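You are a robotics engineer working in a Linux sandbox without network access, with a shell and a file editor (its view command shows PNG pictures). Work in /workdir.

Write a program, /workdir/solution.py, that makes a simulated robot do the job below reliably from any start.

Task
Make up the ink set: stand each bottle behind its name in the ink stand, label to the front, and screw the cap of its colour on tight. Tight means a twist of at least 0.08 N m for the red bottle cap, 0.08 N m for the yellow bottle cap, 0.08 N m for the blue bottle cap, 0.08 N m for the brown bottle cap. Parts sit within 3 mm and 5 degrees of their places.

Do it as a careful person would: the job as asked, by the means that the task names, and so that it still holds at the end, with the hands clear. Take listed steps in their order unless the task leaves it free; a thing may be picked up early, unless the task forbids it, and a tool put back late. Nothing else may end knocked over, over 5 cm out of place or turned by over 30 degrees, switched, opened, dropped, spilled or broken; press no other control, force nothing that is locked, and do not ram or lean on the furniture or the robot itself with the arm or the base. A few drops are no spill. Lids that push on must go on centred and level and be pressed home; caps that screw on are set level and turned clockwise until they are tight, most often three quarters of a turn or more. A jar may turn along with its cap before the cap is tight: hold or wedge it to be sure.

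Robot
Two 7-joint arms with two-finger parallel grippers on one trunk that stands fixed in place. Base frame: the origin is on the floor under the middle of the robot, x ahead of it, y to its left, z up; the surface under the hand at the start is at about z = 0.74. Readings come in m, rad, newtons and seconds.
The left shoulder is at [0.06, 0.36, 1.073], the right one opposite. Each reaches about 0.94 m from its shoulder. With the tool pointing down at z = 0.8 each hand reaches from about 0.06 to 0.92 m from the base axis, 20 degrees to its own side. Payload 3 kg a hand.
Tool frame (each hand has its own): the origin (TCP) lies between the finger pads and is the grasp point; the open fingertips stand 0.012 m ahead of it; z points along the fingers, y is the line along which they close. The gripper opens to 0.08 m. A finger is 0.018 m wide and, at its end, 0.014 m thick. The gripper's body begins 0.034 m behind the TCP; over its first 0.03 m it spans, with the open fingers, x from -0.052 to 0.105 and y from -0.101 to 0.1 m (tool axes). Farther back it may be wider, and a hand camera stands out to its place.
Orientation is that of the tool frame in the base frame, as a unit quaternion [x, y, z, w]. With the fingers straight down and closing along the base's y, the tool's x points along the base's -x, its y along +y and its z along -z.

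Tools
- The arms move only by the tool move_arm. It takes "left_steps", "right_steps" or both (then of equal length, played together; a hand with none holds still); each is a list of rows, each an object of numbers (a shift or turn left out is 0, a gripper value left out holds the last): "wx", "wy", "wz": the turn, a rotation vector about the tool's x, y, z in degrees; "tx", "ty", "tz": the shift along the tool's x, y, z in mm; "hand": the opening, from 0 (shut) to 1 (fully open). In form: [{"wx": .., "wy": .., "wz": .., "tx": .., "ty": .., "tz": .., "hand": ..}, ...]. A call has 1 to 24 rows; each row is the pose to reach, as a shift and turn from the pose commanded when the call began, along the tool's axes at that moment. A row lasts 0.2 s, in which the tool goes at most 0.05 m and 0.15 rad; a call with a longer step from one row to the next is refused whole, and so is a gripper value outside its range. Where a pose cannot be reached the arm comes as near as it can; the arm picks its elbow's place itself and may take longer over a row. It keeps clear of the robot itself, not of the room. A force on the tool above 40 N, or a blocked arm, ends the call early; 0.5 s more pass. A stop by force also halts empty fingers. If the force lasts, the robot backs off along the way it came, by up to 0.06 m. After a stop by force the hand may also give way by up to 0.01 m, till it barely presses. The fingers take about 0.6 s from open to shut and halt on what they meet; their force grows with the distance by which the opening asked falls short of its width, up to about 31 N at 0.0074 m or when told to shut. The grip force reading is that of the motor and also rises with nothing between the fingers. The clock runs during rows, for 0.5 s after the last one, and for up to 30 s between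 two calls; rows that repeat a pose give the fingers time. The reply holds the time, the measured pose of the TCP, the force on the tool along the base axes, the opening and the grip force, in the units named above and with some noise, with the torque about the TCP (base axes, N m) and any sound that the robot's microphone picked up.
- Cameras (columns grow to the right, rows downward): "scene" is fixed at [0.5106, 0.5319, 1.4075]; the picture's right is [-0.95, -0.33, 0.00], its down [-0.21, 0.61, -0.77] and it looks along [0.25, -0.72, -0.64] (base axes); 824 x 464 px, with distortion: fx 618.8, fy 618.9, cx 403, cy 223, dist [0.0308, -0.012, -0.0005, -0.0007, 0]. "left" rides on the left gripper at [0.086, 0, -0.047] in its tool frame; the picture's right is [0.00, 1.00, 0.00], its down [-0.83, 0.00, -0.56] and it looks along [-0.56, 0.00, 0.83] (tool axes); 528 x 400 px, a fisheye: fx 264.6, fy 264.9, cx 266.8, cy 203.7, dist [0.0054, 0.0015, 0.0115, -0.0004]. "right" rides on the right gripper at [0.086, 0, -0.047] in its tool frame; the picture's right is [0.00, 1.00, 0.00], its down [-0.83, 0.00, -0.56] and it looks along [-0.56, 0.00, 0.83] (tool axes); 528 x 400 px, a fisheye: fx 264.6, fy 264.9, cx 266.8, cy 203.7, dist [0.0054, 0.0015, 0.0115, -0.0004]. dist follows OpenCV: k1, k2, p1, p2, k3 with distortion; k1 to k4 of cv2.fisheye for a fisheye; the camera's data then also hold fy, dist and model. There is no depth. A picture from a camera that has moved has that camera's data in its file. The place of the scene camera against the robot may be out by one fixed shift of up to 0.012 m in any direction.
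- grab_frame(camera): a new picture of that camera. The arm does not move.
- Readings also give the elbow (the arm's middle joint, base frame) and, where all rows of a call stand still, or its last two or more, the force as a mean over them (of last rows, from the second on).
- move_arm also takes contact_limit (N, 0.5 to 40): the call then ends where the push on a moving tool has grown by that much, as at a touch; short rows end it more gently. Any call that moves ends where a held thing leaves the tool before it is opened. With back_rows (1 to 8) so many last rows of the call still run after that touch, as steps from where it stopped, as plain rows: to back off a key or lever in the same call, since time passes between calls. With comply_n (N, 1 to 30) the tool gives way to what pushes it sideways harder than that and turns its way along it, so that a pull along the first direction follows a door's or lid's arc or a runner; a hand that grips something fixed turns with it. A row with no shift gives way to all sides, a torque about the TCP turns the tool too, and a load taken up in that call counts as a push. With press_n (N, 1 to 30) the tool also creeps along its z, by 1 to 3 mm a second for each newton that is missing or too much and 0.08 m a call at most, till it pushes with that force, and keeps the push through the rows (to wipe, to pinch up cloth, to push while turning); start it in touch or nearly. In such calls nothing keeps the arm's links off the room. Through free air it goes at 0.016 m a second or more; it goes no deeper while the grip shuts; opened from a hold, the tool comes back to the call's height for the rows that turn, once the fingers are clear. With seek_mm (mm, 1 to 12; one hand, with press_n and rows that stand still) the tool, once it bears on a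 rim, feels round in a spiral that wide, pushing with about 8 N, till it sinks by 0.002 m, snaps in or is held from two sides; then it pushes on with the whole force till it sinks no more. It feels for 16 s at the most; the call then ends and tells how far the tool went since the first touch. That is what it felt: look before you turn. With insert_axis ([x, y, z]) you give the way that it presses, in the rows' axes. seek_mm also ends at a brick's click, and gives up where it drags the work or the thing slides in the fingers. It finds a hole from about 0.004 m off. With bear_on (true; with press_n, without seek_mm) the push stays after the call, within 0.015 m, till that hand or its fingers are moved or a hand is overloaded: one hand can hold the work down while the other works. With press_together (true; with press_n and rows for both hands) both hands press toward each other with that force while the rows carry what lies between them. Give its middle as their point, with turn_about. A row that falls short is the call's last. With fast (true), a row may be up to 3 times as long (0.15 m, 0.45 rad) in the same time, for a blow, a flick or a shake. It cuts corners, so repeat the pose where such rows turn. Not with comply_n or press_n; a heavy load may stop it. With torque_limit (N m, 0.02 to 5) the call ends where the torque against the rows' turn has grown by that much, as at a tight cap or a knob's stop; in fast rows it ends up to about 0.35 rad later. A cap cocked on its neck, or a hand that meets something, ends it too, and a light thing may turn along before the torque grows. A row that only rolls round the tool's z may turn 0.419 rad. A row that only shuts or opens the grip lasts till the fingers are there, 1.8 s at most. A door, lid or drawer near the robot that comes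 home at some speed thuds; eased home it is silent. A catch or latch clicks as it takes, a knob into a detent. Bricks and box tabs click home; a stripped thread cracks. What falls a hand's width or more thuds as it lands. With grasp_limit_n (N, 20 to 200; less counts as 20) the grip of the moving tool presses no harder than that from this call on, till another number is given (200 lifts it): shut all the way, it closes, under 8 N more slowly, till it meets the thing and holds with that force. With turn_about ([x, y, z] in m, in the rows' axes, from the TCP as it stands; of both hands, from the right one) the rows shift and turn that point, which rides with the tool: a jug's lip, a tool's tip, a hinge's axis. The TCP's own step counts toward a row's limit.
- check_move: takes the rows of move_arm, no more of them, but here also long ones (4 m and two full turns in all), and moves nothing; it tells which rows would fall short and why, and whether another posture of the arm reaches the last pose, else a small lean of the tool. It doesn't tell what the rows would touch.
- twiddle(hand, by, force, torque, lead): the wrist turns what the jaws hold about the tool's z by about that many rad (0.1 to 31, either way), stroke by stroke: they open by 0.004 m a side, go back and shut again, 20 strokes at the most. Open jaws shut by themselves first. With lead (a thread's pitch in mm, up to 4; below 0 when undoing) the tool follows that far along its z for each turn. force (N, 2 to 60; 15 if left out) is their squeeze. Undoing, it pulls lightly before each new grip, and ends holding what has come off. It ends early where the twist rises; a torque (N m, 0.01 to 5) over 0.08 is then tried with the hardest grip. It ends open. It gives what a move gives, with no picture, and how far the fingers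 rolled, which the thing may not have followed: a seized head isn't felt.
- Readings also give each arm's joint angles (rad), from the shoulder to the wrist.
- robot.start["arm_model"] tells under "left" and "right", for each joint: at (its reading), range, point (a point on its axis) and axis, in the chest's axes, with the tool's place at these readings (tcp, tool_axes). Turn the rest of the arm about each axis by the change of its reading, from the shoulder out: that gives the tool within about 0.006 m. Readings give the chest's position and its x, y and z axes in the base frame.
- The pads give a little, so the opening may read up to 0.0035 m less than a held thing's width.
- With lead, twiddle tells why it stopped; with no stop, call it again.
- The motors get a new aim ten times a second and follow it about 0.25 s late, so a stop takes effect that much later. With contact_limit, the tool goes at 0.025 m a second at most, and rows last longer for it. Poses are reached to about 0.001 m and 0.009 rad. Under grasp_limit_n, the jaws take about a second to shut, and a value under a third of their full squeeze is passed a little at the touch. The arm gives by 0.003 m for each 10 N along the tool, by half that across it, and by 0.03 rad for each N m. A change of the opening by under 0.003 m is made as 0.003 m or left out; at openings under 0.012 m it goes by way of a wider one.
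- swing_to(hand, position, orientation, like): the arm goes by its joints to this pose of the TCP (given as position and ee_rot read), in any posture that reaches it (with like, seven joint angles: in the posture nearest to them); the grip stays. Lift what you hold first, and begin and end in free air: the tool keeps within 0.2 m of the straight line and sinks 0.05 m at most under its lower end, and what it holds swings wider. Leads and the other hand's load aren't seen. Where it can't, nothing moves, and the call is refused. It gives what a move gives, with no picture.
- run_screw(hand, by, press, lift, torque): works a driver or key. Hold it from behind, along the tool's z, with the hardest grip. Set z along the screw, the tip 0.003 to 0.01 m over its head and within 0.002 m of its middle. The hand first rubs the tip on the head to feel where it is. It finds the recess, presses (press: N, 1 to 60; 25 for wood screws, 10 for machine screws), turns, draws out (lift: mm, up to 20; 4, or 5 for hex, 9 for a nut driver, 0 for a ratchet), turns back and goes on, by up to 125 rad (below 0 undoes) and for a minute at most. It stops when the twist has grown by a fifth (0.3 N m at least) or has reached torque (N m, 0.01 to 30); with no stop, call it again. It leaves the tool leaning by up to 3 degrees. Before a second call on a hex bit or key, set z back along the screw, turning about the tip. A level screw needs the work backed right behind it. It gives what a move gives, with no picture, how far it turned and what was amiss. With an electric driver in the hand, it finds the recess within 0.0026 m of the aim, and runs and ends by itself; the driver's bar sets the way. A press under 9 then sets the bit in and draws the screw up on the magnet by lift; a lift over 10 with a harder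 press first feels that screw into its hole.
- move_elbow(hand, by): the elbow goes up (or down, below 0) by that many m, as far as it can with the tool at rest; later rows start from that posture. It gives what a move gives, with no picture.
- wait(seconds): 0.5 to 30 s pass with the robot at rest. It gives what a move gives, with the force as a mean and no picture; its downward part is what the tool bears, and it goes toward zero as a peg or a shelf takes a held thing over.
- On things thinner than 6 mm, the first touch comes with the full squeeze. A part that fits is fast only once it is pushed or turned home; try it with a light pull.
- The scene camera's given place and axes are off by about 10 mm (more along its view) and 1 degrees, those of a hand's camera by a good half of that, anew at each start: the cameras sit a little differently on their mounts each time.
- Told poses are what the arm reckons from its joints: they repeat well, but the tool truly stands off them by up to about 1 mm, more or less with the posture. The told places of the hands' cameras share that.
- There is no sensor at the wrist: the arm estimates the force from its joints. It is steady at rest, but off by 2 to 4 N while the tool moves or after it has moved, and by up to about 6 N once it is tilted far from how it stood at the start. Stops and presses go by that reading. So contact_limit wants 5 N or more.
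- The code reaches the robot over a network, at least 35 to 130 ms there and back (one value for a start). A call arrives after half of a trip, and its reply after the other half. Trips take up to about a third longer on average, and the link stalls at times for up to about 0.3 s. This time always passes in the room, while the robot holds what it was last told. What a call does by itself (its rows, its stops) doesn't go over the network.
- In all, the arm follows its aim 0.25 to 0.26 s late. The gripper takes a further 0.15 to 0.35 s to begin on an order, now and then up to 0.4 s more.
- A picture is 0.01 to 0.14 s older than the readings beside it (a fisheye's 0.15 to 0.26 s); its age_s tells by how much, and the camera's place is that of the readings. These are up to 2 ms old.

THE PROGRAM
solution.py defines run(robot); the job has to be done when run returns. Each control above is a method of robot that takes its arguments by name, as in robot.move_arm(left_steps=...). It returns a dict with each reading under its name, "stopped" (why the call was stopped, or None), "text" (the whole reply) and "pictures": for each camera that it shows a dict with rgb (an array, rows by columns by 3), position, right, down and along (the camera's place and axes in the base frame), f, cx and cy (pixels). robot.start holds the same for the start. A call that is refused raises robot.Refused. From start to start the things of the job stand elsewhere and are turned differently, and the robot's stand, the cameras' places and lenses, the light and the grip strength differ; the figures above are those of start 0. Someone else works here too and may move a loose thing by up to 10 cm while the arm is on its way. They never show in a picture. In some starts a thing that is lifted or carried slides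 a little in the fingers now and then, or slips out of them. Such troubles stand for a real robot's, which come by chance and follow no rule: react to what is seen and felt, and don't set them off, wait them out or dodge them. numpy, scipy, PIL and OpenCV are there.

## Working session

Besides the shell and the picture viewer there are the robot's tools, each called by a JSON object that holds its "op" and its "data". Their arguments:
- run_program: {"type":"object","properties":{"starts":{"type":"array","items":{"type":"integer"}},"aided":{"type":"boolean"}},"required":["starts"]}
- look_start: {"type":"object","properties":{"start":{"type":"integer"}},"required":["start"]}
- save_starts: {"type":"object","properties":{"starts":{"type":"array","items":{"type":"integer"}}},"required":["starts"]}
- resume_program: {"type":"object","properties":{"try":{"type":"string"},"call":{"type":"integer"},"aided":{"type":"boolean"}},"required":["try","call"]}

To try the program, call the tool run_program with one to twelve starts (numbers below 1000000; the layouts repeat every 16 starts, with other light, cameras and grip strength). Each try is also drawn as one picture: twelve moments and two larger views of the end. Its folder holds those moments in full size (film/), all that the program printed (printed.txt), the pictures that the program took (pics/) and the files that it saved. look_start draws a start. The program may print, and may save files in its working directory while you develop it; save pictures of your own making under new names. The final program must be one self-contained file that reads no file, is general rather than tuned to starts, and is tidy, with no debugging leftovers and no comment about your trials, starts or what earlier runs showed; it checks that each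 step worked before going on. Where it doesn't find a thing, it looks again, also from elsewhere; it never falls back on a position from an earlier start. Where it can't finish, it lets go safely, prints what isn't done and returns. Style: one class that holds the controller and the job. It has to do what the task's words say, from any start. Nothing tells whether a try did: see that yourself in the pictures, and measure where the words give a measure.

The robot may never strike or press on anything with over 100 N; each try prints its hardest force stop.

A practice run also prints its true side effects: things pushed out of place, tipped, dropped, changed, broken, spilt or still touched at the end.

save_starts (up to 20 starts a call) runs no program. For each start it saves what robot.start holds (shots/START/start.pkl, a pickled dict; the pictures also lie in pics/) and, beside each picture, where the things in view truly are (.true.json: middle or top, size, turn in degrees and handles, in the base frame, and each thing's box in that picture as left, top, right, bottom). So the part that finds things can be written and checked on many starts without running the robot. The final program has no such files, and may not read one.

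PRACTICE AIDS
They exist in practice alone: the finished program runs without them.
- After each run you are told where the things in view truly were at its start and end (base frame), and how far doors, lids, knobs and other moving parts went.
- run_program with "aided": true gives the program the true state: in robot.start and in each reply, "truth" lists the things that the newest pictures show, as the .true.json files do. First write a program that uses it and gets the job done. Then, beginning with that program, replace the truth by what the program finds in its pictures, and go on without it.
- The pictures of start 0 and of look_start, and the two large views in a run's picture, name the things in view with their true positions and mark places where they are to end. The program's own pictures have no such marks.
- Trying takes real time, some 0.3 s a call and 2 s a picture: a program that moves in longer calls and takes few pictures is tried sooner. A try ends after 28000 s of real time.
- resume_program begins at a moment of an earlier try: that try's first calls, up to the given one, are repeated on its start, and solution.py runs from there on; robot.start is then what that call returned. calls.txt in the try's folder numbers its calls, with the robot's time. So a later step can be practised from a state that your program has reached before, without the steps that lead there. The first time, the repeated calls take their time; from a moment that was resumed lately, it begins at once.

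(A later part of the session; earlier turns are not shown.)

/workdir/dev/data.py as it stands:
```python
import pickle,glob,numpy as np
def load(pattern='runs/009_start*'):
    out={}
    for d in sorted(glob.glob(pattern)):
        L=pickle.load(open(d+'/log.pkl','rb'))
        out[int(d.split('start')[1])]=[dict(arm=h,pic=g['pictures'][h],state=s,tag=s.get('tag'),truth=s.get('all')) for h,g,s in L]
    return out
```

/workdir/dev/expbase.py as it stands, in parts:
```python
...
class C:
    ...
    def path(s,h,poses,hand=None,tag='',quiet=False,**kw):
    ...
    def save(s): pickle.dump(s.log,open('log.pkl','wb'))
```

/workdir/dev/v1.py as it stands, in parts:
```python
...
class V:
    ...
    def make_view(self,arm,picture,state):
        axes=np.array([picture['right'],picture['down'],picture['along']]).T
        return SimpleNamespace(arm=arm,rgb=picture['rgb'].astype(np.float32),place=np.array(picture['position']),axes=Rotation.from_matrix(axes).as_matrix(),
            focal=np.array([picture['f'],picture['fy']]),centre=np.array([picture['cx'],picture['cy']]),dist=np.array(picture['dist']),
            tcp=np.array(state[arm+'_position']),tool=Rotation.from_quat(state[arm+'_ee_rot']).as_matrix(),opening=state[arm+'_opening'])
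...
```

```bash
cd /workdir && python - <<'E'
import json,glob,numpy as np
for s in range(16):
    T={}
    for f in glob.glob(f'shots/{s}/pics/*.true.json'):
        j=json.load(open(f)); j=j if isinstance(j,list) else j.get('things',j)
        for t in j: T[t['name']]=t
    st=T.get('ink stand'); 
    c=np.array(st['centre']) if st else np.array(T['brush yoke']['centre'])+[.11,-.44,0]
    l=T.get('ink set leaflet')
    out=f"{s:2d} st {c[0]:.2f} {c[1]:5.2f} "
    if l: out+='leaf %.3f %6.3f %4d |'%(l['centre'][0]-c[0],l['centre'][1]-c[1],l['yaw']+90)
    else: out+=' '*22+'|'
    for n in ['madder','weld','woad','walnut','red','yellow','blue','brown']:
        t=[v for k,v in T.items() if k.startswith(n)]
        out+=' %4d,%4d'%tuple((np.array(t[0]['centre'])-c)[:2]*1000)+('/%4d'%((t[0]['yaw']+270)%360-180) if 'ink' in t[0]['name'] else '') if t else ' ?'
    print(out)
E
ls runs/008_start12 runs/008_start12/film | head -30
```

```text
 0 st 0.83 -0.07                       |  -85, 248/  -4 -136,  52/-158 -154, 128/   6   -9, 251/ 109 -132,-228 -128, -81  -49,-160  -76, -74
 1 st 0.73 -0.07                       |  -73, 274/  20  -70,  95/ -14  -94, 189/  17  -18, 179/  13 -179,-172 -107, -92  -21,-183  -68,-137
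 2 st 0.83  0.03                       |  -60, 288/  15  -91,  68/-163 -182,  60/ -22 -159, 137/  67 -165,-155 -158, -28   -8,-226  -88, -83
 3 st 0.78  0.03                       | -153, 264/ 151 -115,  57/  88  -84, 211/  16   12, 178/   7 -188,-166 -166,   2 -159,-242  -85, -97
 4 st 0.78  0.13                       | -175, 218/  14 -164,  47/ -64 -108, 152/ 158   23, 242/ -10 -160,-190 -168, -80  -25,-247  -89,-122
 5 st 0.78  0.03 leaf 0.180 -0.037  -11 | -185, 191/  12 -140, -12/-180 -164,  95/   5  -14, 210/  20 -101,-247  -65,-126  -19,-231 -164,-150
 6 st 0.73  0.03 leaf 0.168 -0.055    5 |  -89, 244/  27  -99,  32/ 176 -174,  46/  33 -111, 122/  27   -2,-191 -127, -40 -168,-179  -98,-187
 7 st 0.83  0.03                       |  -58, 284/ -17  -91,  53/  -7 -145, 193/ -18   12, 258/  59  -30,-186  -93, -99  -36,-260 -152,-199
 8 st 0.78  0.08                       | -179, 200/  26 -161, -45/   0  -73,  73/ -68 -101, 221/ -23 -105,-238  -83, -63   36,-213 -135,-146
 9 st 0.73 -0.02                       |    8, 284/-166 -136,  91/ -81 -144, 177/  19   -1, 205/ -48 -189,-210 -107, -45  -39,-251 -160, -88
10 st 0.78 -0.02                       |  -45, 301/  19 -105,  10/ -13 -130, 167/ 130   39, 251/   0 -180,-141  -88,-126  -28,-239 -136,-198
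11 st 0.78  0.08                       |  -88, 279/ -20  -80,  61/-168 -120, 174/  -2  -56, 169/ -18 -140,-277 -114, -42  -59,-201 -153,-102
12 st 0.88  0.03                       | -160, 256/   8  -95,   7/-125 -174, 137/ 119  -60, 156/  32 -182,-251  -55,-172 -178, -90  -70,-119
13 st 0.73  0.08                       | -125, 264/ 127 -179, -46/ -32  -98, 119/ -32    4, 192/ -18 -100,-257 -102, -26  -70,-118 -168,-174
14 st 0.78 -0.07                       | -127, 218/  23 -112,  57/  74  -69, 121/  22  -29, 230/  -8 -159,-162  -71, -20 -130, -91  -78,-228
15 st 0.78  0.03                       |  -78, 253/  11 -111, -36/ -27  -87,  96/   0  -22, 185/   5 -182,-111 -177, -44  -66,-120  -43,-204
runs/008_start12:
calls.txt
film
film.png
log.pkl
pics
printed.txt
solution.py

runs/008_start12/film:
00_0s.png
01_18s.png
02_35s.png
03_54s.png
04_71s.png
05_88s.png
06_100s.png
07_122s.png
08_145s.png
09_172s.png
10_204s.png
11_229s.png
```

View /workdir/runs/007_start12/film.png

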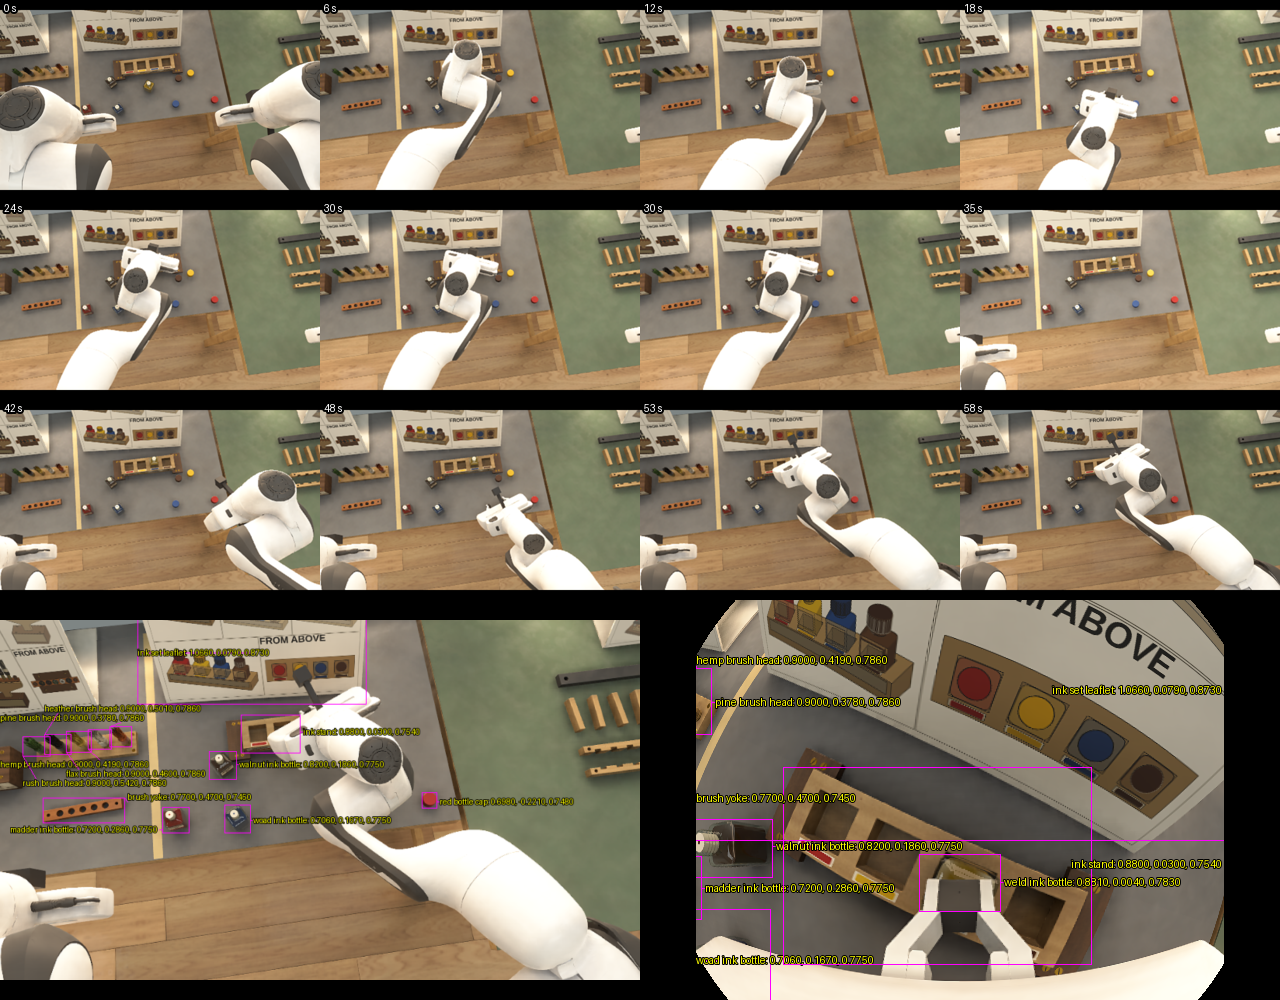

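```bash
mkdir -p /workdir/src && cd /workdir && cat > src/a_head.py <<'E'
"""Make up the ink set: stand four bottles in their pockets and screw their caps on.

Lengths are in metres and angles in degrees. A hand pose is the array
[x, y, z, azimuth, lean, roll]: the fingers point down, are leant outward by `lean`
toward `azimuth`, and `roll` (0 or 180) puts the camera behind or ahead of them.
A box is an array of four rows: its middle and its three half axes.
"""
from itertools import permutations, product
from types import SimpleNamespace

import cv2
import numpy as np
from scipy.spatial.transform import Rotation

ARMS = {"left": 1, "right": -1}
COLOURS = ("red", "yellow", "blue", "brown")

BENCH = 0.740
STAND_TOP = BENCH + 0.028
POCKET_FLOOR = BENCH + 0.008
POCKET_WIDTH = 0.037
POCKET_PITCH = 0.052
BOTTLE_HEIGHT = 0.070
SHOULDER_HEIGHT = 0.056
CAP_RADIUS = 0.014
CAP_HEIGHT = 0.016
CAP_RESTING = POCKET_FLOOR + 0.063
CAP_HOME = POCKET_FLOOR + 0.057
THREAD_PITCH = 0.003

# Per kind of thing: the height of the fingertips over its foot when it is gripped,
# the opening for coming and going, and the opening that is read while it is held.
GRIPS = {
    "bottle": SimpleNamespace(tips=0.0565, opening=0.042, width=0.019),
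    "cap": SimpleNamespace(tips=0.002, opening=0.046, width=0.027),
}
STROKE_OPENING = 0.037
CLEARANCE = 0.0025
ABOVE_ALL = 0.90

# Hues are angles in the plane of (log red - log green, log green - log blue).
# Per colour: its hue, the spread of that hue, and the least saturation of a cap.
HUES = {"red": (5, 16, 0.3), "yellow": (80, 14, 0.4), "blue": (243, 25, 0.12),
        "brown": (34, 24, 0.07)}
INK_TINTS = {"red": (0.38, 0.04), "yellow": (0.11, 0.45), "blue": (-0.1, -0.17),
             "brown": (0.07, 0.05)}


def unit(vectors):
    return vectors / (np.linalg.norm(vectors, axis=-1, keepdims=True) + 1e-12)


def wrap(angle):
    return (angle + 180) % 360 - 180


def turn_z(angle):
    cos, sin = np.cos(np.radians(angle)), np.sin(np.radians(angle))
    return np.array([[cos, -sin, 0], [sin, cos, 0], [0, 0, 1]])


def lattice(xs, ys, zs):
    """All points with these coordinates; a single value makes no axis of the result."""
    return np.stack(np.meshgrid(xs, ys, zs, indexing="ij"), -1).squeeze()


def box(low, high):
    low, high = np.array(low), np.array(high)
    return np.vstack([(low + high) / 2, np.diag(high - low) / 2])


def moved(boxes, place, axes):
    """The boxes carried to a place and turned; several places give several sets."""
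    result = np.asarray(boxes) @ np.swapaxes(axes, -1, -2)[..., None, :, :]
    result[..., 0, :] += np.asarray(place)[..., None, :]
    return result


def separation(sets, others):
    """For each set of boxes, a lower bound of its distance from the other boxes."""
    mine, theirs = np.broadcast_arrays(sets[:, :, None], others)
    apart = theirs[..., 0, :] - mine[..., 0, :]
    halves = np.concatenate([mine[..., 1:, :], theirs[..., 1:, :]], -2)

    def gap(ways, apart, halves):
        extent = abs(ways @ np.swapaxes(halves, -1, -2)).sum(-1)
        return (abs(ways @ apart[..., None])[..., 0] - extent).max(-1)

    gaps = gap(unit(halves), apart, halves)
    near = gaps < 0.02
    crossed = np.cross(halves[near][:, :3, None], halves[near][:, None, 3:]).reshape(-1, 9, 3)
    gaps[near] = np.maximum(gaps[near], gap(unit(crossed), apart[near], halves[near]))
    return gaps.min((1, 2))


def rectangle(middle, half_a, half_b, inset):
    """Points on a rectangle's sides, each with its tangent and its outward direction."""
    half_a, half_b, sides = np.array(half_a), np.array(half_b), []
    for out, along in ((half_a, half_b), (-half_a, half_b), (half_b, half_a), (-half_b, half_a)):
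        length = np.linalg.norm(along)
        for share in np.linspace(-1, 1, 4 + int(length / 0.003)) * (1 - inset / length):
            sides.append([middle + out + share * along, unit(along), unit(out)])
    return np.array(sides)


def arc(radius, height, angles):
    """Points on a level circle, each with its tangent and its outward direction."""
    out = np.stack([np.cos(angles), np.sin(angles), 0 * angles], -1)
    return np.stack([radius * out + (0, 0, height), np.cross((0, 0, 1), out), out], 1)


def placed(edges, place, axes):
    result = edges @ axes.T
    result[:, 0] += place
    return result


STAND_EDGES = np.vstack(
    [rectangle((0, 0, 0), (0.0298, 0, 0), (0, 0.111, 0), 0.0015)]
    + [rectangle((0, slot * POCKET_PITCH, 0), (POCKET_WIDTH / 2, 0, 0),
                 (0, POCKET_WIDTH / 2, 0), 0.003) * [[1], [1], [-1]]
       for slot in (1.5, 0.5, -0.5, -1.5)])
STOPPER_EDGES = arc(0.0074, BOTTLE_HEIGHT, np.radians(np.arange(0, 360, 15)))
LABEL_EDGES = rectangle((-0.018, 0, 0.0368), (0, 0.014, 0), (0, 0, 0.0082), 0.0015)


class InkSetJob:
    """The controller of both arms and the job itself."""

    def __init__(self, robot):
        self.robot = robot
        self.state = robot.start
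        self.aim = {arm: self.tool(arm) for arm in ARMS}
        self.pose = {arm: np.append(self.aim[arm][0], (0, 0, 0)) for arm in ARMS}
        self.mount = {arm: np.zeros(6) for arm in ARMS}
        self.grey = {}
        self.stand = None
        self.leaflet = None
        self.slots = {}
        self.things = {
            (kind, colour): SimpleNamespace(kind=kind, colour=colour, stage="loose", foot=None,
                                            heading=None, seen_from=np.inf)
            for kind, colour in product(GRIPS, COLOURS)}
        self.held = None

    # ---------------------------------------------------------------- the scene as boxes

    def on_stand(self, points):
        """From the stand's frame (x to its back, y to its left, z from the floor) to the base."""
        return np.asarray(points) @ turn_z(self.stand[3]).T + (*self.stand[:2], 0)

    def off_stand(self, points):
        return (points - np.array([*self.stand[:2], 0])) @ turn_z(self.stand[3])

    def pocket(self, colour, height):
        return self.on_stand((0, self.slots[colour] * POCKET_PITCH, height))

    @staticmethod
    def hand_boxes(opening):
        """Fingers, body and, last of all, the camera, in the tool's frame."""
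        half = opening / 2
        finger = np.array([box((-0.009, half, -0.012), (0.009, half + 0.0145, 0.012)),
                           box((-0.0105, half + 0.004, -0.036), (0.0105, half + 0.028, -0.009))])
        return np.array([*finger, *finger * (1, -1, 1),
                         box((-0.053, -0.102, -0.13), (0.033, 0.102, -0.034)),
                         box((0.033, -0.025, -0.09), (0.107, 0.025, -0.034))])

    @staticmethod
    def thing_boxes(thing, spare=0.0):
        """A bottle or cap in its own frame, whose origin is the middle of its foot."""
        if thing.kind == "cap":
            tiers = [(CAP_RADIUS, 0, CAP_HEIGHT)]
        else:
            half = 0.0255 if thing.heading is None else 0.018
            tiers = [(half, 0, SHOULDER_HEIGHT), (0.011, SHOULDER_HEIGHT, BOTTLE_HEIGHT)]
        return np.array([box((-half - spare, -half - spare, low),
                             (half + spare, half + spare, high + spare))
                         for half, low, high in tiers])

    def obstacles(self, without=(), spare=0.003):
        """The bench, what is fixed on it, and the bottles and caps whose places are known."""
        fixed = [box((-0.3, -1, 0.6), (0.5, 1, BENCH - 0.002)),
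                 box((-0.03, -0.111, BENCH), (0.03, 0.111, STAND_TOP)),
                 box((-0.046, 0.096, BENCH), (0.046, 0.142, POCKET_FLOOR)),
                 box((-0.046, -0.142, BENCH), (0.046, -0.096, POCKET_FLOOR)),
                 box((-0.005, 0.33, BENCH), (0.06, 0.8, BENCH + 0.085))]
        boxes = [moved(fixed, self.on_stand((0, 0, 0)), turn_z(self.stand[3]))]
        if self.leaflet is not None:
            boxes.append(self.leaflet)
        for thing in self.things.values():
            if thing.foot is None or thing.stage == "held" or any(thing is t for t in without):
                continue
            loose = thing.stage == "loose"
            boxes.append(moved(self.thing_boxes(thing, spare * loose), thing.foot,
                               turn_z(thing.heading or 0)))
        return np.vstack(boxes)
E
cat > src/b_see.py <<'E'

    # ---------------------------------------------------------------- pictures

    def look(self, arm):
        picture = self.robot.grab_frame(camera=arm)["pictures"][arm]
        axes = np.array([picture["right"], picture["down"], picture["along"]]).T
        view = SimpleNamespace(
            arm=arm, rgb=picture["rgb"].astype(np.float32), place=np.array(picture["position"]),
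            axes=Rotation.from_matrix(axes).as_matrix(), dist=picture["dist"],
            focal=np.array([picture["f"], picture["fy"]]),
            centre=np.array([picture["cx"], picture["cy"]]),
            hand=moved(self.hand_boxes(self.opening(arm))[:-1], *self.tool(arm)))
        if self.stand is not None:
            self.balance(view)
        return view

    def balance(self, view):
        """Give the view its tones: brightness and two colour differences against the bench."""
        spots = self.on_stand(lattice(np.arange(-0.21, 0.03, 0.01), np.arange(-0.28, 0.25, 0.01),
                                      BENCH)).reshape(-1, 3)
        spots = spots[self.visible(view, spots, self.obstacles())]
        if len(spots) > 30:
            self.grey[view.arm] = np.median(self.sample(view.rgb, self.project(view, spots)), 0)
        smooth = cv2.GaussianBlur(view.rgb, (0, 0), 0.7)
        logs = np.log(smooth / self.grey.get(view.arm, 110) + 0.05)
        view.tones = np.dstack([logs.mean(-1), -np.diff(logs)]).astype(np.float32)

    def camera(self, view):
        """The camera's place and axes, corrected for the way it sits on its mount."""
        mount = self.mount[view.arm]
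        return (view.place + view.axes @ mount[:3],
                view.axes @ Rotation.from_rotvec(mount[3:]).as_matrix())

    def project(self, view, points):
        eye, axes = self.camera(view)
        local = (points - eye) @ axes
        across = np.hypot(local[..., 0], local[..., 1]) + 1e-12
        angle = np.arctan2(across, local[..., 2])
        radius = angle * np.polyval([*view.dist[::-1], 1], np.minimum(angle, 1.3) ** 2)
        return local[..., :2] * (radius / across)[..., None] * view.focal + view.centre

    @staticmethod
    def sample(image, pixels):
        flat = pixels.astype(np.float32).reshape(-1, 2)
        padded = np.pad(flat, ((0, 1024 - len(flat) % 1024), (0, 0))).reshape(-1, 1024, 2)
        values = cv2.remap(image, padded, None, cv2.INTER_LINEAR, borderMode=cv2.BORDER_REPLICATE)
        return values.reshape(-1, 3)[:len(flat)].reshape(*pixels.shape[:-1], 3)

    def tones(self, view, points):
        return self.sample(view.tones, self.project(view, points))

    def visible(self, view, points, screens=()):
        """Which points are in the picture and hidden by neither the hand nor the screens."""
        pixels = self.project(view, points)
        height, width = view.rgb.shape[:2]
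        seen = ((pixels > 4) & (pixels < (width - 5, height - 5))).all(-1)
        seen &= np.linalg.norm((pixels - view.centre) / view.focal, axis=-1) < 1.04
        eye = self.camera(view)[0]
        rays = (points[seen] - eye).T
        free = np.ones(rays.shape[1], bool)
        for middle, *halves in (*view.hand, *screens):
            scale = halves / np.square(halves).sum(-1, keepdims=True)
            start, run = (scale @ (eye - middle))[:, None], scale @ rays + 1e-12
            enter = (-np.sign(run) - start) / run
            leave = ((np.sign(run) - start) / run).min(0)
            free &= (enter.max(0) > np.minimum(leave, 0.995)) | (leave < 0)
        seen[seen] = free
        return seen

    def find_edges(self, view, edges, reach, channel):
        """Search across each model edge for the picture's; gives its pixel, normal and contrast.

        With a channel (weights of red, green and blue) the inside has to be the brighter side.
        """
        points, tangents, outward = np.swapaxes(edges, 0, 1)
        pixels = self.project(view, points)
        along = unit(self.project(view, points + 1e-4 * tangents) - pixels)
        normal = along[:, ::-1] * (1, -1)
        outside = self.project(view, points + 1e-4 * outward) - pixels
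        normal *= np.sign((outside * normal).sum(-1, keepdims=True))
        steps = np.arange(-reach - 1.5, reach + 1.51, 0.5)
        lines = pixels[:, None] + steps[:, None] * normal[:, None]
        profile = sum(self.sample(view.rgb, lines + side * along[:, None]) for side in (-1, 0, 1))
        fall = (profile[:, :-4] + profile[:, 1:-3] - profile[:, 3:-1] - profile[:, 4:]) / 9
        fall = np.sqrt(np.square(fall).mean(-1)) if channel is None else fall @ channel
        steps, before, here, after = steps[3:-3], fall[:, :-2], fall[:, 1:-1], fall[:, 2:]
        contrast = np.maximum(here, 0) * (here >= before) * (here > after)
        best = np.argmax(contrast * np.exp(-0.5 * (steps / reach) ** 2), 1)
        at = np.arange(len(edges)), best
        bend = np.minimum(before[at] - 2 * here[at] + after[at], -1e-6)
        offset = steps[best] + np.clip(0.25 * (before[at] - after[at]) / bend, -0.5, 0.5)
        return pixels + offset[:, None] * normal, normal, contrast[at]

    def fit(self, views, model, guess, spread, reaches, channel=None, screens=()):
        """Adjust a model's values, each within about its spread, till its edges meet the pictures'.

        Gives the values and, for each edge point in sight, whether it found its match.
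        """
        spread = np.array(spread)
        change = np.zeros(len(spread) + 1)
        for reach in reaches:
            values = guess + change[:-1] * spread
            found = []
            for view in views:
                edges = model(values, view)
                seen = self.visible(view, edges[:, 0], screens)
                found.append((view, seen, *self.find_edges(view, edges[seen], reach, channel)))

            def misses(values):
                return np.concatenate([
                    ((self.project(view, model(values, view)[seen, 0]) - pixels) * normal).sum(-1)
                    for view, seen, pixels, normal, _ in found])

            trust = np.clip((np.concatenate([entry[-1] for entry in found]) - 2) / 6, 0, 1)
            miss = misses(values)
            # The last unknown is the amount by which blur moves all edges outward.
            slopes = np.stack([(misses(values + nudge) - miss) * 100
                               for nudge in np.diag(spread / 100)] + [0.3 + 0 * miss], 1)
            miss = miss - slopes[:, :-1] @ change[:-1]
            for _ in range(5):
                weights = trust / (1 + ((miss + slopes @ change) / (0.22 * reach)) ** 2) ** 2
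                normal_matrix = slopes.T @ (slopes * weights[:, None]) + np.eye(len(change))
                change = -np.linalg.solve(normal_matrix, slopes.T @ (weights * miss))
        matched = (abs(miss + slopes @ change) < 0.9) & (trust > 0.3)
        return guess + change[:-1] * spread, matched

    # ---------------------------------------------------------------- the stand and the leaflet

    def search_stand(self, view):
        """The best match of the stand's top, with its four pockets, in a picture."""
        x, y, _ = lattice(np.arange(-20, 21) * 0.002, np.arange(-60, 61) * 0.002, 0).T
        holes = ((abs(x) < POCKET_WIDTH / 2)
                 & (abs(abs(abs(y) - POCKET_PITCH) - POCKET_PITCH / 2) < POCKET_WIDTH / 2))
        top = ((abs(x) < 0.03) & (abs(y) < 0.111) & ~holes).T
        template = cv2.GaussianBlur(top.astype(np.float32), (0, 0), 1)
        area = lattice(np.arange(-0.32, 0.32, 0.002), np.arange(-0.5, 0.5, 0.002), STAND_TOP)
        matches = []
        for yaw in range(-24, 25, 4):
            points = area @ turn_z(yaw).T + (0.75, 0, 0)
            rgb = self.sample(view.rgb, self.project(view, points))
            wood = np.minimum(rgb[..., 0], rgb[..., 0] - rgb[..., 2] + 90)
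            scores = cv2.matchTemplate(wood, template, cv2.TM_CCOEFF_NORMED)
            row, column = np.unravel_index(scores.argmax(), scores.shape)
            matches.append((scores[row, column], np.append(points[row + 20, column + 60], yaw)))
        return max(matches, key=lambda match: match[0])

    def fit_stand(self, views, guess, spread, reaches, screens=()):
        """Fit the stand's place and yaw and, given six more values, the camera's mount."""
        def model(values, view):
            if len(values) > 4:
                self.mount[view.arm] = values[4:]
            return placed(STAND_EDGES, values[:3], turn_z(values[3]))

        values, matched = self.fit(views, model, guess, spread, reaches, (0.7, 0.3, 0), screens)
        model(values, views[0])
        return values[:4], matched

    def refit_stand(self, view):
        """Measure the stand anew from where the hand is, which cancels the arm's own error."""
        stand, matched = self.fit_stand([view], self.stand, (0.001, 0.001, 0.0002, 0.5),
                                        (6, 4, 3, 2, 2), self.screens())
        if matched.sum() > 30 and matched.mean() > 0.6:
            self.stand = np.array([*stand[:2], STAND_TOP, stand[3]])

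    def screens(self, without=()):
        """What may hide something else, the load of the hand included."""
        boxes = self.obstacles(without, spare=0.001)
        if self.held and not any(self.held.thing is thing for thing in without):
            load = moved(self.thing_boxes(self.held.thing, 0.002), *self.load_frame())
            boxes = np.vstack([boxes, load])
        return boxes

    def read_tags(self, views):
        """Tell from the coloured name tags which pocket is meant for which ink."""
        slots = (1.5, 0.5, -0.5, -1.5)
        tones = []
        for slot in slots:
            tag = self.on_stand(lattice(-0.024, slot * POCKET_PITCH + np.linspace(-0.01, 0.01, 7),
                                        STAND_TOP))
            tones.append(np.median(np.vstack([self.tones(view, tag[self.visible(view, tag)])
                                              for view in views]), 0))
        order = max(permutations(COLOURS), key=lambda order: sum(
            self.likeness(tone, colour) for tone, colour in zip(tones, order)))
        self.slots = dict(zip(order, slots))

    def locate_leaflet(self, views):
        """Find the foot of the white leaflet that leans back behind the stand."""
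        area = lattice(np.arange(0, 0.2, 0.003), np.arange(-0.45, 0.45, 0.003), BENCH)
        template = np.zeros((12, 160), np.float32)
        template[:, 10:-10] = -1
        template[6:] = -0.5
        template[6:, 10:-10] = 1
        matches = []
        for yaw in range(-20, 21, 2):
            points = self.on_stand(area @ turn_z(yaw).T)
            white = np.zeros(area.shape[:2], np.float32)
            for view in views:
                tones = self.tones(view, points)
                plain = np.hypot(tones[..., 1], tones[..., 2]) < 0.2
                white += (np.clip(tones[..., 0] - 0.2, -0.2, 0.2) * plain
                          * self.visible(view, points))
            scores = cv2.matchTemplate(white, template, cv2.TM_CCORR)
            row, column = np.unravel_index(scores.argmax(), scores.shape)
            matches.append((scores[row, column], points[row + 5, column + 80], yaw))
        _, foot, yaw = max(matches, key=lambda match: match[0])
        slant = Rotation.from_euler("ZY", (self.stand[3] + yaw, 25), degrees=True).as_matrix()
        self.leaflet = moved([box((-0.004, -0.23, 0), (0.03, 0.23, 0.31))], foot, slant)

    # ---------------------------------------------------------------- bottles and caps

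    @staticmethod
    def likeness(tones, colour):
        """How much the tones look like the colour of a cap or tag, from 0 to 1."""
        hue, spread, least = HUES[colour]
        saturation = np.hypot(tones[..., 1], tones[..., 2])
        off = wrap(np.degrees(np.arctan2(tones[..., 2], tones[..., 1])) - hue)
        return np.exp(-0.5 * (off / spread) ** 4) * np.clip(2 * saturation / least - 1, 0, 1)

    @staticmethod
    def outline(kind, eye):
        """The edges of a bottle or cap that show from an eye given in the thing's frame."""
        if kind == "bottle":
            parts = [STOPPER_EDGES[:len(STOPPER_EDGES) * int(eye[2] > BOTTLE_HEIGHT + 0.015)]]
            if unit(eye[:2] - (-0.018, 0))[0] < -0.35:
                parts.append(LABEL_EDGES)
            return np.vstack(parts)
        bearing = np.arctan2(eye[1], eye[0])
        flank = np.arccos(min(CAP_RADIUS / (np.hypot(*eye[:2]) + 1e-9), 1))
        sides = arc(CAP_RADIUS, 0, bearing + np.repeat([flank, -flank], 4))
        sides[:, 0, 2] = np.tile(np.linspace(0.2, 0.8, 4), 2) * CAP_HEIGHT
        sides[:, 1] = (0, 0, 1)
        return np.vstack([
            sides, arc(CAP_RADIUS - 0.0003, 0.0003, bearing + flank * np.linspace(-0.9, 0.9, 14)),
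            arc(CAP_RADIUS - 0.0003, CAP_HEIGHT - 0.0003,
                bearing + np.pi + (np.pi - flank) * np.linspace(-0.9, 0.9, 18))])

    def fit_thing(self, view, kind, foot, axes, spread, reaches, screens=(), azimuth=0):
        """Fit a thing's foot and axes by shifting and turning it about the place of the grip.

        The spread is that of the three shifts and three turns, in axes turned by the azimuth.
        """
        eye, frame = self.camera(view)[0], turn_z(azimuth)
        pivot = GRIPS[kind].tips + 0.008
        bottle_edges = self.outline("bottle", (eye - foot) @ axes)

        def posed(values):
            turned = Rotation.from_rotvec(frame @ values[3:], degrees=True).as_matrix() @ axes
            return foot + frame @ values[:3] + pivot * (axes - turned)[:, 2], turned

        def model(values, _):
            place, turned = posed(values)
            edges = bottle_edges if kind == "bottle" else self.outline(kind, (eye - place) @ turned)
            return placed(edges, place, turned)

        values, matched = self.fit([view], model, np.zeros(6), np.add(spread, 1e-7), reaches,
                                   (0.3, 0.35, 0.35) if kind == "bottle" else None, screens)
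        place, turned = posed(values)
        return SimpleNamespace(foot=place, axes=turned, count=matched.sum(),
                               share=matched.sum() / max(len(matched), 1),
                               heading=np.degrees(np.arctan2(turned[1, 0], turned[0, 0])))

    def round_spots(self, points, values, inner, outer, least):
        """The places on the free bench where the values make a disc, the plainest first."""
        radii = np.hypot(*np.mgrid[-14:15, -14:15]) * 0.002
        disc, ring = radii <= inner, (radii >= outer) & (radii <= outer + 0.006)
        scores = cv2.filter2D(values.astype(np.float32), -1, disc / disc.sum() - ring / ring.sum())
        peaks = (scores > least) & (scores == cv2.dilate(scores, np.ones((13, 13))))
        peaks &= (abs(self.off_stand(points)[..., :2]) > (0.04, 0.148)).any(-1)
        return [np.array([*point[:2], BENCH]) for point in points[peaks][np.argsort(-scores[peaks])]]

    def work_area(self, view, height, screens):
        """A level grid over the bench, with the tones that it shows and where it is in sight."""
        points = self.on_stand(lattice(np.arange(-0.27, 0.15, 0.002), np.arange(-0.42, 0.44, 0.002),
                                       height))
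        return points, self.tones(view, points), self.visible(view, points, screens)

    def ink_colour(self, view, foot):
        """The colour of the ink in a bottle that stands here, or None if there is none."""
        inside = foot + lattice(*[np.linspace(-0.01, 0.01, 5)] * 2, np.linspace(0.01, 0.04, 6))
        tones = self.tones(view, inside[self.visible(view, inside)])
        ink = tones[(tones[:, 0] < -0.25) | (tones[:, 2] > 0.4)]
        if len(ink) < max(40, 0.4 * len(tones)):
            return None
        tint = np.median(ink[:, 1:], 0)
        return min(COLOURS, key=lambda colour: np.linalg.norm(tint - INK_TINTS[colour]))

    def label_heading(self, view, foot, screens):
        """The heading of a bottle whose label shows (0: the label faces -x), or None."""
        eye = self.camera(view)[0]
        across = np.linspace(-0.012, 0.012, 9)
        paper = lattice(-0.018, across, np.linspace(0.031, 0.043, 5))
        ink = lattice(-0.016, across, np.linspace(0.012, 0.026, 5))
        ahead = np.degrees(np.arctan2(*(foot - eye)[1::-1]))
        headings = ahead + np.arange(-60, 61, 3)
        points = np.array([[paper, ink] @ turn_z(heading).T for heading in headings]) + foot
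        tones = self.tones(view, points)
        light = np.clip(tones[..., 0] - np.hypot(tones[..., 1], tones[..., 2]) / 2, -0.6, 0.1)
        scores = -np.diff(light.mean((2, 3)))[:, 0]
        scores *= self.visible(view, points, screens).mean((1, 2, 3)) > 0.85
        if scores.max() < 0.3:
            return None
        fit = self.fit_thing(view, "bottle", foot, turn_z(headings[scores.argmax()]),
                             (0.0005, 0.0005, 0, 0, 0, 8), (4, 3, 2, 2), screens)
        return fit.heading if fit.count > 25 and fit.share > 0.7 else None

    def sight_bottles(self, view):
        """The loose bottles in a picture, found by their white stoppers: colour -> foot."""
        loose = [thing for thing in self.things.values() if thing.stage == "loose"]
        screens = self.screens(without=loose)
        points, tones, seen = self.work_area(view, BENCH + BOTTLE_HEIGHT, screens)
        white = np.clip((tones[..., 0] - 0.3) / 0.15, 0, 1) * seen
        white *= np.hypot(tones[..., 1], tones[..., 2]) < 0.18
        facing_away = turn_z(np.degrees(np.arctan2(*view.axes[1::-1, 2])) + 180)
        found = {}
        for foot in self.round_spots(points, white, 0.006, 0.011, 0.4)[:10]:
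            fit = self.fit_thing(view, "bottle", foot, facing_away, (0.003, 0.003, 0, 0, 0, 0),
                                 (5, 3, 2), screens)
            colour = self.ink_colour(view, fit.foot)
            if colour and fit.count >= 15:
                found.setdefault(colour, fit.foot)
        return found

    def sight_caps(self, view):
        """The loose caps in a picture: colour -> foot."""
        loose = [self.things["cap", colour] for colour in COLOURS
                 if self.things["cap", colour].stage == "loose"]
        screens = self.screens(without=loose)
        points, tones, seen = self.work_area(view, BENCH + 0.011, screens)
        found = {}
        for cap in loose:
            likeness = self.likeness(tones, cap.colour) * seen
            for foot in self.round_spots(points, likeness, 0.012, 0.021, 0.45)[:3]:
                fit = self.fit_thing(view, "cap", foot, np.eye(3), (0.003, 0.003, 0, 0, 0, 0),
                                     (8, 5, 3, 2), screens)
                if fit.count >= 22 and fit.share > 0.65:
                    found[cap.colour] = fit.foot
                    break
        return found

    def note(self, view):
        """Bring the places of the loose things up to date with a picture."""
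        eye = self.camera(view)[0]
        for kind, sight in (("bottle", self.sight_bottles), ("cap", self.sight_caps)):
            loose = [self.things[kind, colour] for colour in COLOURS
                     if self.things[kind, colour].stage == "loose"]
            found = sight(view) if loose else {}
            for thing in loose:
                if thing.colour in found:
                    self.record(thing, view, found[thing.colour])
                elif thing.foot is not None and np.linalg.norm(thing.foot - eye) < 0.26:
                    body = thing.foot + lattice((-0.02, 0.02), (-0.02, 0.02),
                                                (0.005, GRIPS[kind].tips + 0.014))
                    if self.visible(view, body, self.screens(without=[thing])).all():
                        thing.foot = thing.heading = None

    def record(self, thing, view, foot):
        """Take over a sighting if it is the nearest so far or shows that the thing has moved."""
        distance = np.linalg.norm(foot - self.camera(view)[0])
        if thing.foot is None or np.linalg.norm(foot - thing.foot) > 0.03 * distance:
            thing.heading, thing.seen_from = None, np.inf
        nearest = distance < thing.seen_from + 0.02
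        if nearest:
            thing.foot, thing.seen_from = foot, distance
        if thing.kind == "bottle" and distance < 0.33 and (nearest or thing.heading is None):
            heading = self.label_heading(view, foot, self.screens(without=[thing]))
            thing.heading = thing.heading if heading is None else heading
E
cat > src/c_min.py <<'E'

    def tool(self, arm):
        return (np.array(self.state[f"{arm}_position"]),
                Rotation.from_quat(self.state[f"{arm}_ee_rot"]).as_matrix())

    def opening(self, arm):
        return self.state[f"{arm}_opening"]
E
cat src/a_head.py src/b_see.py src/c_min.py > dev/inkv.py
cat > dev/t4.py <<'E'
import sys,time; sys.path.insert(0,'dev')
from data import *; from inkv import *
np.set_printoptions(precision=1,suppress=True,linewidth=200)
D=load()
NAME={('bottle','red'):'madder',('bottle','yellow'):'weld',('bottle','blue'):'woad',('bottle','brown'):'walnut',**{('cap',c):c for c in COLOURS}}
class Rb:
    def grab_frame(s,camera): return {'pictures':{camera:s.pic}}
def setup(L):
    r=Rb(); r.start=L[0]['state']; j=InkSetJob(r)
    def view(e): r.pic=e['pic']; j.state=e['state']; return j.look(e['arm'])
    over=[view(e) for e in L[:2]]
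    j.stand=max((j.search_stand(v) for v in over),key=lambda m:m[0])[1]
    j.stand[:2]=np.array(L[-1]['truth']['ink stand']['centre'][:2])+0.003
    for arm in ARMS:
        cal=[view(e) for e in L if e['arm']==arm and e['tag']=='cal']
        st,m=j.fit_stand(cal,np.append(j.stand,np.zeros(6)),[.005,.005,.0005,2]+[.005]*3+[.012]*3,(16,12,8,6,4,3,2,2))
        j.stand=st; j.stand[2]=STAND_TOP
    over=[view(e) for e in L[:2]]
    j.read_tags(cal); j.locate_leaflet(over)
    return j,view
if __name__=='__main__':
  for s,L in D.items():
    t0=time.time(); j,view=setup(L)
    T=L[-1]['truth']; lf=T['ink set leaflet']; R=turn_z(lf['yaw']+90); c=np.array(lf['centre'])-R[:,0]*lf['size'][1]/2
    b=j.leaflet[0]; foot=b[0]-b[3]-b[1]*(13/17)
    print(s,list(j.slots),'leaflet err',((foot-c)@R)[:2]*1000,'yaw',round(np.degrees(np.arctan2(b[1][1],b[1][0]))),lf['yaw']+90,'t',round(time.time()-t0,1))
    t0=time.time()
    for i,e in enumerate(L):
        v=view(e); out=''
        fb=j.sight_bottles(v); before={k:t.foot for k,t in j.things.items()}; j.note(v); fc=j.sight_caps(v)
        for k,t in j.things.items():
            tr=[b for n,b in e['truth'].items() if n.startswith(NAME[k])]
            tr=tr[0] if tr else [b for n,b in T.items() if n.startswith(NAME[k])][0]
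            f=(fb if k[0]=='bottle' else fc).get(k[1])
            if f is None: txt='LOST' if before[k] is not None and t.foot is None else '.'
            else:
                txt='%.1f'%(np.linalg.norm(f[:2]-tr['centre'][:2])*1000)
                if k[0]=='bottle':
                    h=j.label_heading(v,f,j.screens(without=[t]))
                    if h is not None: txt+='/%d'%wrap(h-tr['yaw']-90)
            out+=' %8s'%txt
        if len(sys.argv)>1 and str(s) in sys.argv[1:]: print('  %2d %-13s'%(i,e['tag']),out)
    print('   time/view',round((time.time()-t0)/len(L),2))
E
python dev/t4.py 32 38
```

```text
32 ['red', 'yellow', 'blue', 'brown'] leaflet err [ 8. 14.] yaw 4 5.0 t 0.7
   0 over                  .      1.0    1.5/0      3.1        .      1.0      3.2      1.9
   1 over              0.4/1      0.3    0.3/0        .      0.2      0.0      0.6      0.6
   2 cal                   .    1.4/0      1.5        .      0.7      0.6      0.7      1.0
   3 cal                   .      1.0        .        .      0.6      0.6      0.7      1.2
   4 cal                 2.7      1.0      1.4        .        .      0.8      0.8      1.1
   5 cal                   .        .        .        .        .      0.7      0.5      0.9
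   6 high madder       1.0/0      0.3      0.9      1.2        .        .        .      1.5
   7 hover madder      0.7/0        .        .        .        .        .        .        .
   8 high weld             .      0.6      1.3        .      0.6      0.2        .      0.8
   9 hover weld            .      1.1     LOST    308.8        .      0.5        .        .
  10 high woad         1.9/0      0.8    1.2/0    286.5        .      0.8      1.7      1.0
  11 hover woad        2.9/0      1.4    0.9/0        .        .      0.4        .        .
  12 high walnut           .        .        .      1.4        .        .        .        .
  13 hover walnut          .        .        .     LOST        .        .        .        .
  14 cal                   .        .        .        .      0.3      0.2      0.1      0.3
  15 cal                 1.1      1.0      0.5      1.4        .      0.6      0.3     LOST
  16 cal                 1.0      0.9        .   1.0/-1        .      0.6        .      0.2
  17 cal                   .        .        .        .        .        .      0.7        .
  18 high red              .        .        .        .      0.6      0.8        .      0.6
  19 hover red             .        .        .        .     LOST      1.0        .      1.1
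  20 high yellow           .     LOST        .        .      0.9      0.3      0.5      0.6
  21 hover yellow          .        .        .        .        .      0.5        .     LOST
  22 high blue             .        .        .        .      0.9      0.7      0.4      0.1
  23 hover blue            .        .        .        .      0.4      0.8      0.7      0.5
  24 high brown            .        .        .        .        .      0.6      0.6      0.3
  25 hover brown           .        .        .        .        .     LOST      0.5      0.4
   time/view 0.29
34 ['red', 'yellow', 'blue', 'brown'] leaflet err [14.5  1.4] yaw -6 -10.0 t 0.6
   time/view 0.3
35 ['red', 'yellow', 'blue', 'brown'] leaflet err [8.7 4.6] yaw -4 -5.0 t 0.6
   time/view 0.28
36 ['red', 'yellow', 'blue', 'brown'] leaflet err [2.6 5.7] yaw -2 -2.0 t 0.6
   time/view 0.3
38 ['red', 'yellow', 'blue', 'brown'] leaflet err [ 8.4 -0.2] yaw 2 5.0 t 0.7
   0 over              1.2/0      0.8      0.7    0.9/0      3.4      1.1      2.8      2.6
   1 over                  .      1.0    1.4/0    1.3/1      0.4      0.9      0.1      0.7
   2 cal                   .      0.4     LOST      0.6      1.7      0.4      1.7      1.1
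   3 cal                   .      0.6        .      0.8      2.0      0.2      1.4      1.2
   4 cal               1.7/0      0.2      0.9    0.5/0      1.7      0.1        .        .
   5 cal                   .        .        .        .      1.9        .        .      1.3
   6 high madder       1.3/0        .        .      0.9        .        .        .        .
   7 hover madder      1.1/0        .        .        .        .        .        .        .
   8 high weld             .      1.2     LOST    1.3/0      2.5      1.2      1.4      1.5
   9 hover weld            .      0.4      0.5    0.8/0        .      0.6      1.5      1.5
  10 high woad        4.0/-3      1.1    0.3/0        .      2.7      1.0      1.9      1.7
  11 hover woad        2.2/0        .    0.5/0        .        .      0.7        .        .
  12 high walnut       1.8/0      0.4      0.5    0.7/0        .      0.7        .        .
  13 hover walnut        1.1     LOST      0.5    0.5/0        .      0.6        .        .
  14 cal                   .        .        .        .      0.6      0.1      0.5      0.5
  15 cal               1.9/1      0.6      1.0    1.0/1      0.6      0.5        .        .
  16 cal                 1.7    1.1/0        .      1.4        .      0.7        .        .
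  17 cal                   .      0.7        .        .      0.4        .        .        .
  18 high red              .        .        .        .      0.2        .        .      0.2
  19 hover red             .        .        .        .      0.4        .        .        .
  20 high yellow           .        .    1.2/0        .      0.4      0.1        .      0.6
  21 hover yellow          .        .        .        .        .      0.5        .        .
  22 high blue             .        .    5.0/0        .        .      1.8      0.2      0.5
  23 hover blue            .        .        .        .        .        .      0.1      0.5
  24 high brown            .        .        .        .      0.7      0.9     LOST      0.1
  25 hover brown           .        .        .        .        .      3.2      0.5      0.2
   time/view 0.33
39 ['red', 'yellow', 'blue', 'brown'] leaflet err [3.5 3. ] yaw 6 6.0 t 0.7
   time/view 0.33
41 ['red', 'yellow', 'blue', 'brown'] leaflet err [1.8 2.9] yaw 9 8.0 t 0.7
   time/view 0.31
44 ['red', 'yellow', 'blue', 'brown'] leaflet err [7.3 2.3] yaw -4 -4.0 t 0.7
   time/view 0.33
```

```bash
cd /workdir && cat > dev/t5.py <<'E'
import sys,time; sys.path.insert(0,'dev')
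from t4 import *
from PIL import Image, ImageDraw
np.set_printoptions(precision=2,suppress=True,linewidth=200)
tiles=[]; tot=0; tints={c:[] for c in COLOURS}; nfp=0; lab=[0,0]
for s,L in D.items():
    j,view=setup(L)
    for i,e in enumerate(L):
        for k,t in j.things.items():
            tr=[b for n,b in e['truth'].items() if n.startswith(NAME[k])] or [b for n,b in L[-1]['truth'].items() if n.startswith(NAME[k])]
            t.foot=np.array([*tr[0]['centre'][:2],BENCH]); t.heading=tr[0]['yaw']+90
        v=view(e); eye=j.camera(v)[0]
        F={'bottle':j.sight_bottles(v),'cap':j.sight_caps(v)}
        for k,t in j.things.items():
            f=F[k[0]].get(k[1]); d=np.linalg.norm(t.foot-eye)
            body=t.foot+lattice((-0.02,0.02),(-0.02,0.02),(0.005,GRIPS[k[0]].tips+0.014))
            vis=j.visible(v,body,j.screens(without=[t])).all() and d<0.26
            tot+=vis
            bad=None
            if f is None and vis: bad='miss'
            elif f is not None and np.linalg.norm(f-t.foot)>0.004+0.015*d: bad='wrong %.0f'%(1000*np.linalg.norm(f-t.foot))
            if k[0]=='bottle' and f is not None and not bad and d<0.33:
                h=j.label_heading(v,f,j.screens(without=[t])); face=abs(wrap(np.degrees(np.arctan2(*(f-eye)[1::-1]))-t.heading))
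                if h is not None and abs(wrap(h-t.heading))>4: bad='heading %d'%wrap(h-t.heading)
                if face<45 and vis:
                    lab[0]+=1; lab[1]+=h is not None
                    if h is None: bad='nolabel %d'%face
            if bad:
                fit=j.fit_thing(v,k[0],t.foot,np.eye(3) if k[0]=='cap' else turn_z(np.degrees(np.arctan2(*v.axes[1::-1,2]))+180),(.003,.003,0,0,0,0),(8,5,3,2) if k[0]=='cap' else (5,3,2),j.screens(without=[t]))
                p=t.foot if f is None else f
                top=j.tones(v,p+lattice((-.004,.004),(-.004,.004),0.07 if k[0]=='bottle' else .016).reshape(-1,3)).mean(0)
                print(len(tiles),s,i,e['tag'],k,bad,'d%.2f'%d,'n',fit.count,'sh%.2f'%fit.share,top,j.ink_colour(v,p) if k[0]=='bottle' else '')
                px=j.project(v,p+(0,0,.04 if k[0]=='bottle' else .008)); im=Image.fromarray(e['pic']['rgb']).crop((int(px[0])-70,int(px[1])-70,int(px[0])+70,int(px[1])+70)).rotate(180)
                ImageDraw.Draw(im).text((2,2),str(len(tiles)),fill=(0,255,0)); tiles.append(im)
print(tot,lab)
W=Image.new('RGB',(1400,140*((len(tiles)+9)//10)))
for k,im in enumerate(tiles): W.paste(im,(140*(k%10),140*(k//10)))
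W.save('pics/m.png')
E
python dev/t5.py
```

```text
0 32 8 high weld ('bottle', 'blue') nolabel 30 d0.19 n 24 sh1.00 [0.67 0.   0.06] blue
1 32 9 hover weld ('bottle', 'blue') miss d0.14 n 8 sh0.33 [0.5  0.01 0.05] blue
2 32 9 hover weld ('bottle', 'brown') wrong 309 d0.28 n 0 sh0.00 [ 0.4   0.01 -0.  ] brown
3 32 13 hover walnut ('bottle', 'brown') miss d0.14 n 24 sh1.00 [0.61 0.02 0.08] brown
4 32 15 cal ('cap', 'brown') miss d0.22 n 33 sh0.82 [-0.38  0.28  0.17] 
5 32 20 high yellow ('bottle', 'yellow') miss d0.23 n 10 sh0.42 [ 0.68 -0.13  0.02] yellow
6 32 21 hover yellow ('cap', 'brown') miss d0.17 n 38 sh0.95 [-0.13  0.18  0.11] 
7 34 4 cal ('cap', 'brown') miss d0.21 n 37 sh0.93 [-0.32  0.24  0.14] 
8 35 5 cal ('bottle', 'yellow') wrong 175 d0.17 n 0 sh0.00 [ 0.64 -0.    0.05] yellow
9 35 11 hover woad ('bottle', 'brown') heading -6 d0.23 n 24 sh1.00 [0.65 0.01 0.05] brown
10 35 13 hover walnut ('bottle', 'brown') miss d0.17 n 23 sh0.96 [0.66 0.02 0.07] None
11 35 19 hover red ('cap', 'brown') miss d0.23 n 31 sh0.78 [-0.11  0.16  0.12] 
12 35 21 hover yellow ('cap', 'brown') miss d0.19 n 39 sh0.97 [0.21 0.11 0.08] 
13 36 2 cal ('bottle', 'yellow') miss d0.25 n 24 sh1.00 [0.66 0.03 0.06] yellow
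14 36 4 cal ('bottle', 'yellow') miss d0.24 n 24 sh1.00 [0.69 0.02 0.06] yellow
15 36 9 hover weld ('bottle', 'blue') miss d0.22 n 11 sh0.46 [0.79 0.01 0.03] blue
16 36 15 cal ('bottle', 'yellow') miss d0.26 n 10 sh0.42 [0.73 0.02 0.06] yellow
17 36 17 cal ('bottle', 'brown') wrong 24 d0.36 n 22 sh0.92 [0.57 0.03 0.07] brown
18 38 2 cal ('bottle', 'blue') miss d0.25 n 13 sh0.54 [0.77 0.01 0.06] blue
19 38 4 cal ('cap', 'brown') wrong 563 d0.27 n 8 sh0.89 [-0.09  0.4   0.43] 
20 38 8 high weld ('bottle', 'blue') miss d0.19 n 21 sh0.88 [0.61 0.01 0.07] blue
21 38 13 hover walnut ('bottle', 'yellow') miss d0.19 n 18 sh0.75 [0.85 0.   0.06] yellow
22 38 14 cal ('bottle', 'yellow') miss d0.21 n 23 sh0.96 [0.63 0.01 0.06] None
23 38 24 high brown ('cap', 'blue') miss d0.14 n 34 sh0.85 [-0.25 -0.28 -0.46] 
24 39 3 cal ('bottle', 'yellow') nolabel 0 d0.21 n 24 sh1.00 [0.59 0.02 0.05] yellow
25 39 4 cal ('bottle', 'yellow') miss d0.22 n 24 sh1.00 [0.72 0.02 0.07] yellow
26 39 6 high madder ('bottle', 'blue') miss d0.23 n 9 sh0.38 [0.69 0.01 0.06] blue
27 39 7 hover madder ('bottle', 'red') miss d0.16 n 12 sh0.50 [0.61 0.03 0.07] red
28 39 8 high weld ('bottle', 'yellow') miss d0.20 n 11 sh0.46 [0.6  0.02 0.06] yellow
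29 39 9 hover weld ('bottle', 'yellow') miss d0.16 n 10 sh0.42 [0.58 0.02 0.05] yellow
30 39 10 high woad ('bottle', 'red') miss d0.24 n 15 sh0.62 [0.68 0.   0.03] red
31 39 11 hover woad ('bottle', 'yellow') wrong 229 d0.26 n 0 sh0.00 [0.53 0.03 0.06] yellow
32 39 11 hover woad ('bottle', 'blue') miss d0.16 n 11 sh0.46 [0.48 0.03 0.06] blue
33 39 12 high walnut ('bottle', 'brown') miss d0.19 n 14 sh0.58 [0.7  0.02 0.07] brown
34 39 13 hover walnut ('bottle', 'brown') miss d0.15 n 12 sh0.50 [0.53 0.03 0.08] yellow
35 39 16 cal ('bottle', 'yellow') wrong 225 d0.27 n 23 sh0.96 [ 0.72 -0.01  0.03] yellow
36 39 16 cal ('bottle', 'brown') wrong 49 d0.44 n 12 sh0.50 [0.33 0.01 0.09] brown
37 39 17 cal ('bottle', 'yellow') miss d0.18 n 23 sh0.96 [0.79 0.02 0.05] yellow
38 39 20 high yellow ('bottle', 'yellow') miss d0.24 n 11 sh0.46 [ 0.63 -0.01  0.02] yellow
39 41 7 hover madder ('bottle', 'brown') miss d0.19 n 24 sh1.00 [0.63 0.02 0.06] brown
40 41 13 hover walnut ('cap', 'red') wrong 18 d0.54 n 39 sh0.97 [0.12 0.18 0.03] 
41 41 21 hover yellow ('cap', 'brown') miss d0.09 n 17 sh0.42 [-0.61  0.32  0.23] 
42 44 9 hover weld ('cap', 'brown') miss d0.24 n 34 sh0.85 [-0.42  0.29  0.21] 
43 44 12 high walnut ('bottle', 'red') miss d0.23 n 16 sh0.67 [0.73 0.02 0.05] red
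44 44 20 high yellow ('bottle', 'brown') wrong 142 d0.39 n 0 sh0.00 [0.47 0.06 0.14] brown
45 44 21 hover yellow ('cap', 'brown') miss d0.14 n 37 sh0.93 [0.06 0.1  0.03] 
46 44 24 high brown ('cap', 'brown') miss d0.16 n 40 sh1.00 [-0.15  0.15  0.05] 
47 44 25 hover brown ('cap', 'yellow') miss d0.14 n 37 sh0.93 [0.62 0.12 0.29] 
48 44 25 hover brown ('cap', 'brown') miss d0.13 n 35 sh0.88 [-0.25  0.18  0.08] 
342 [51, 49]
```

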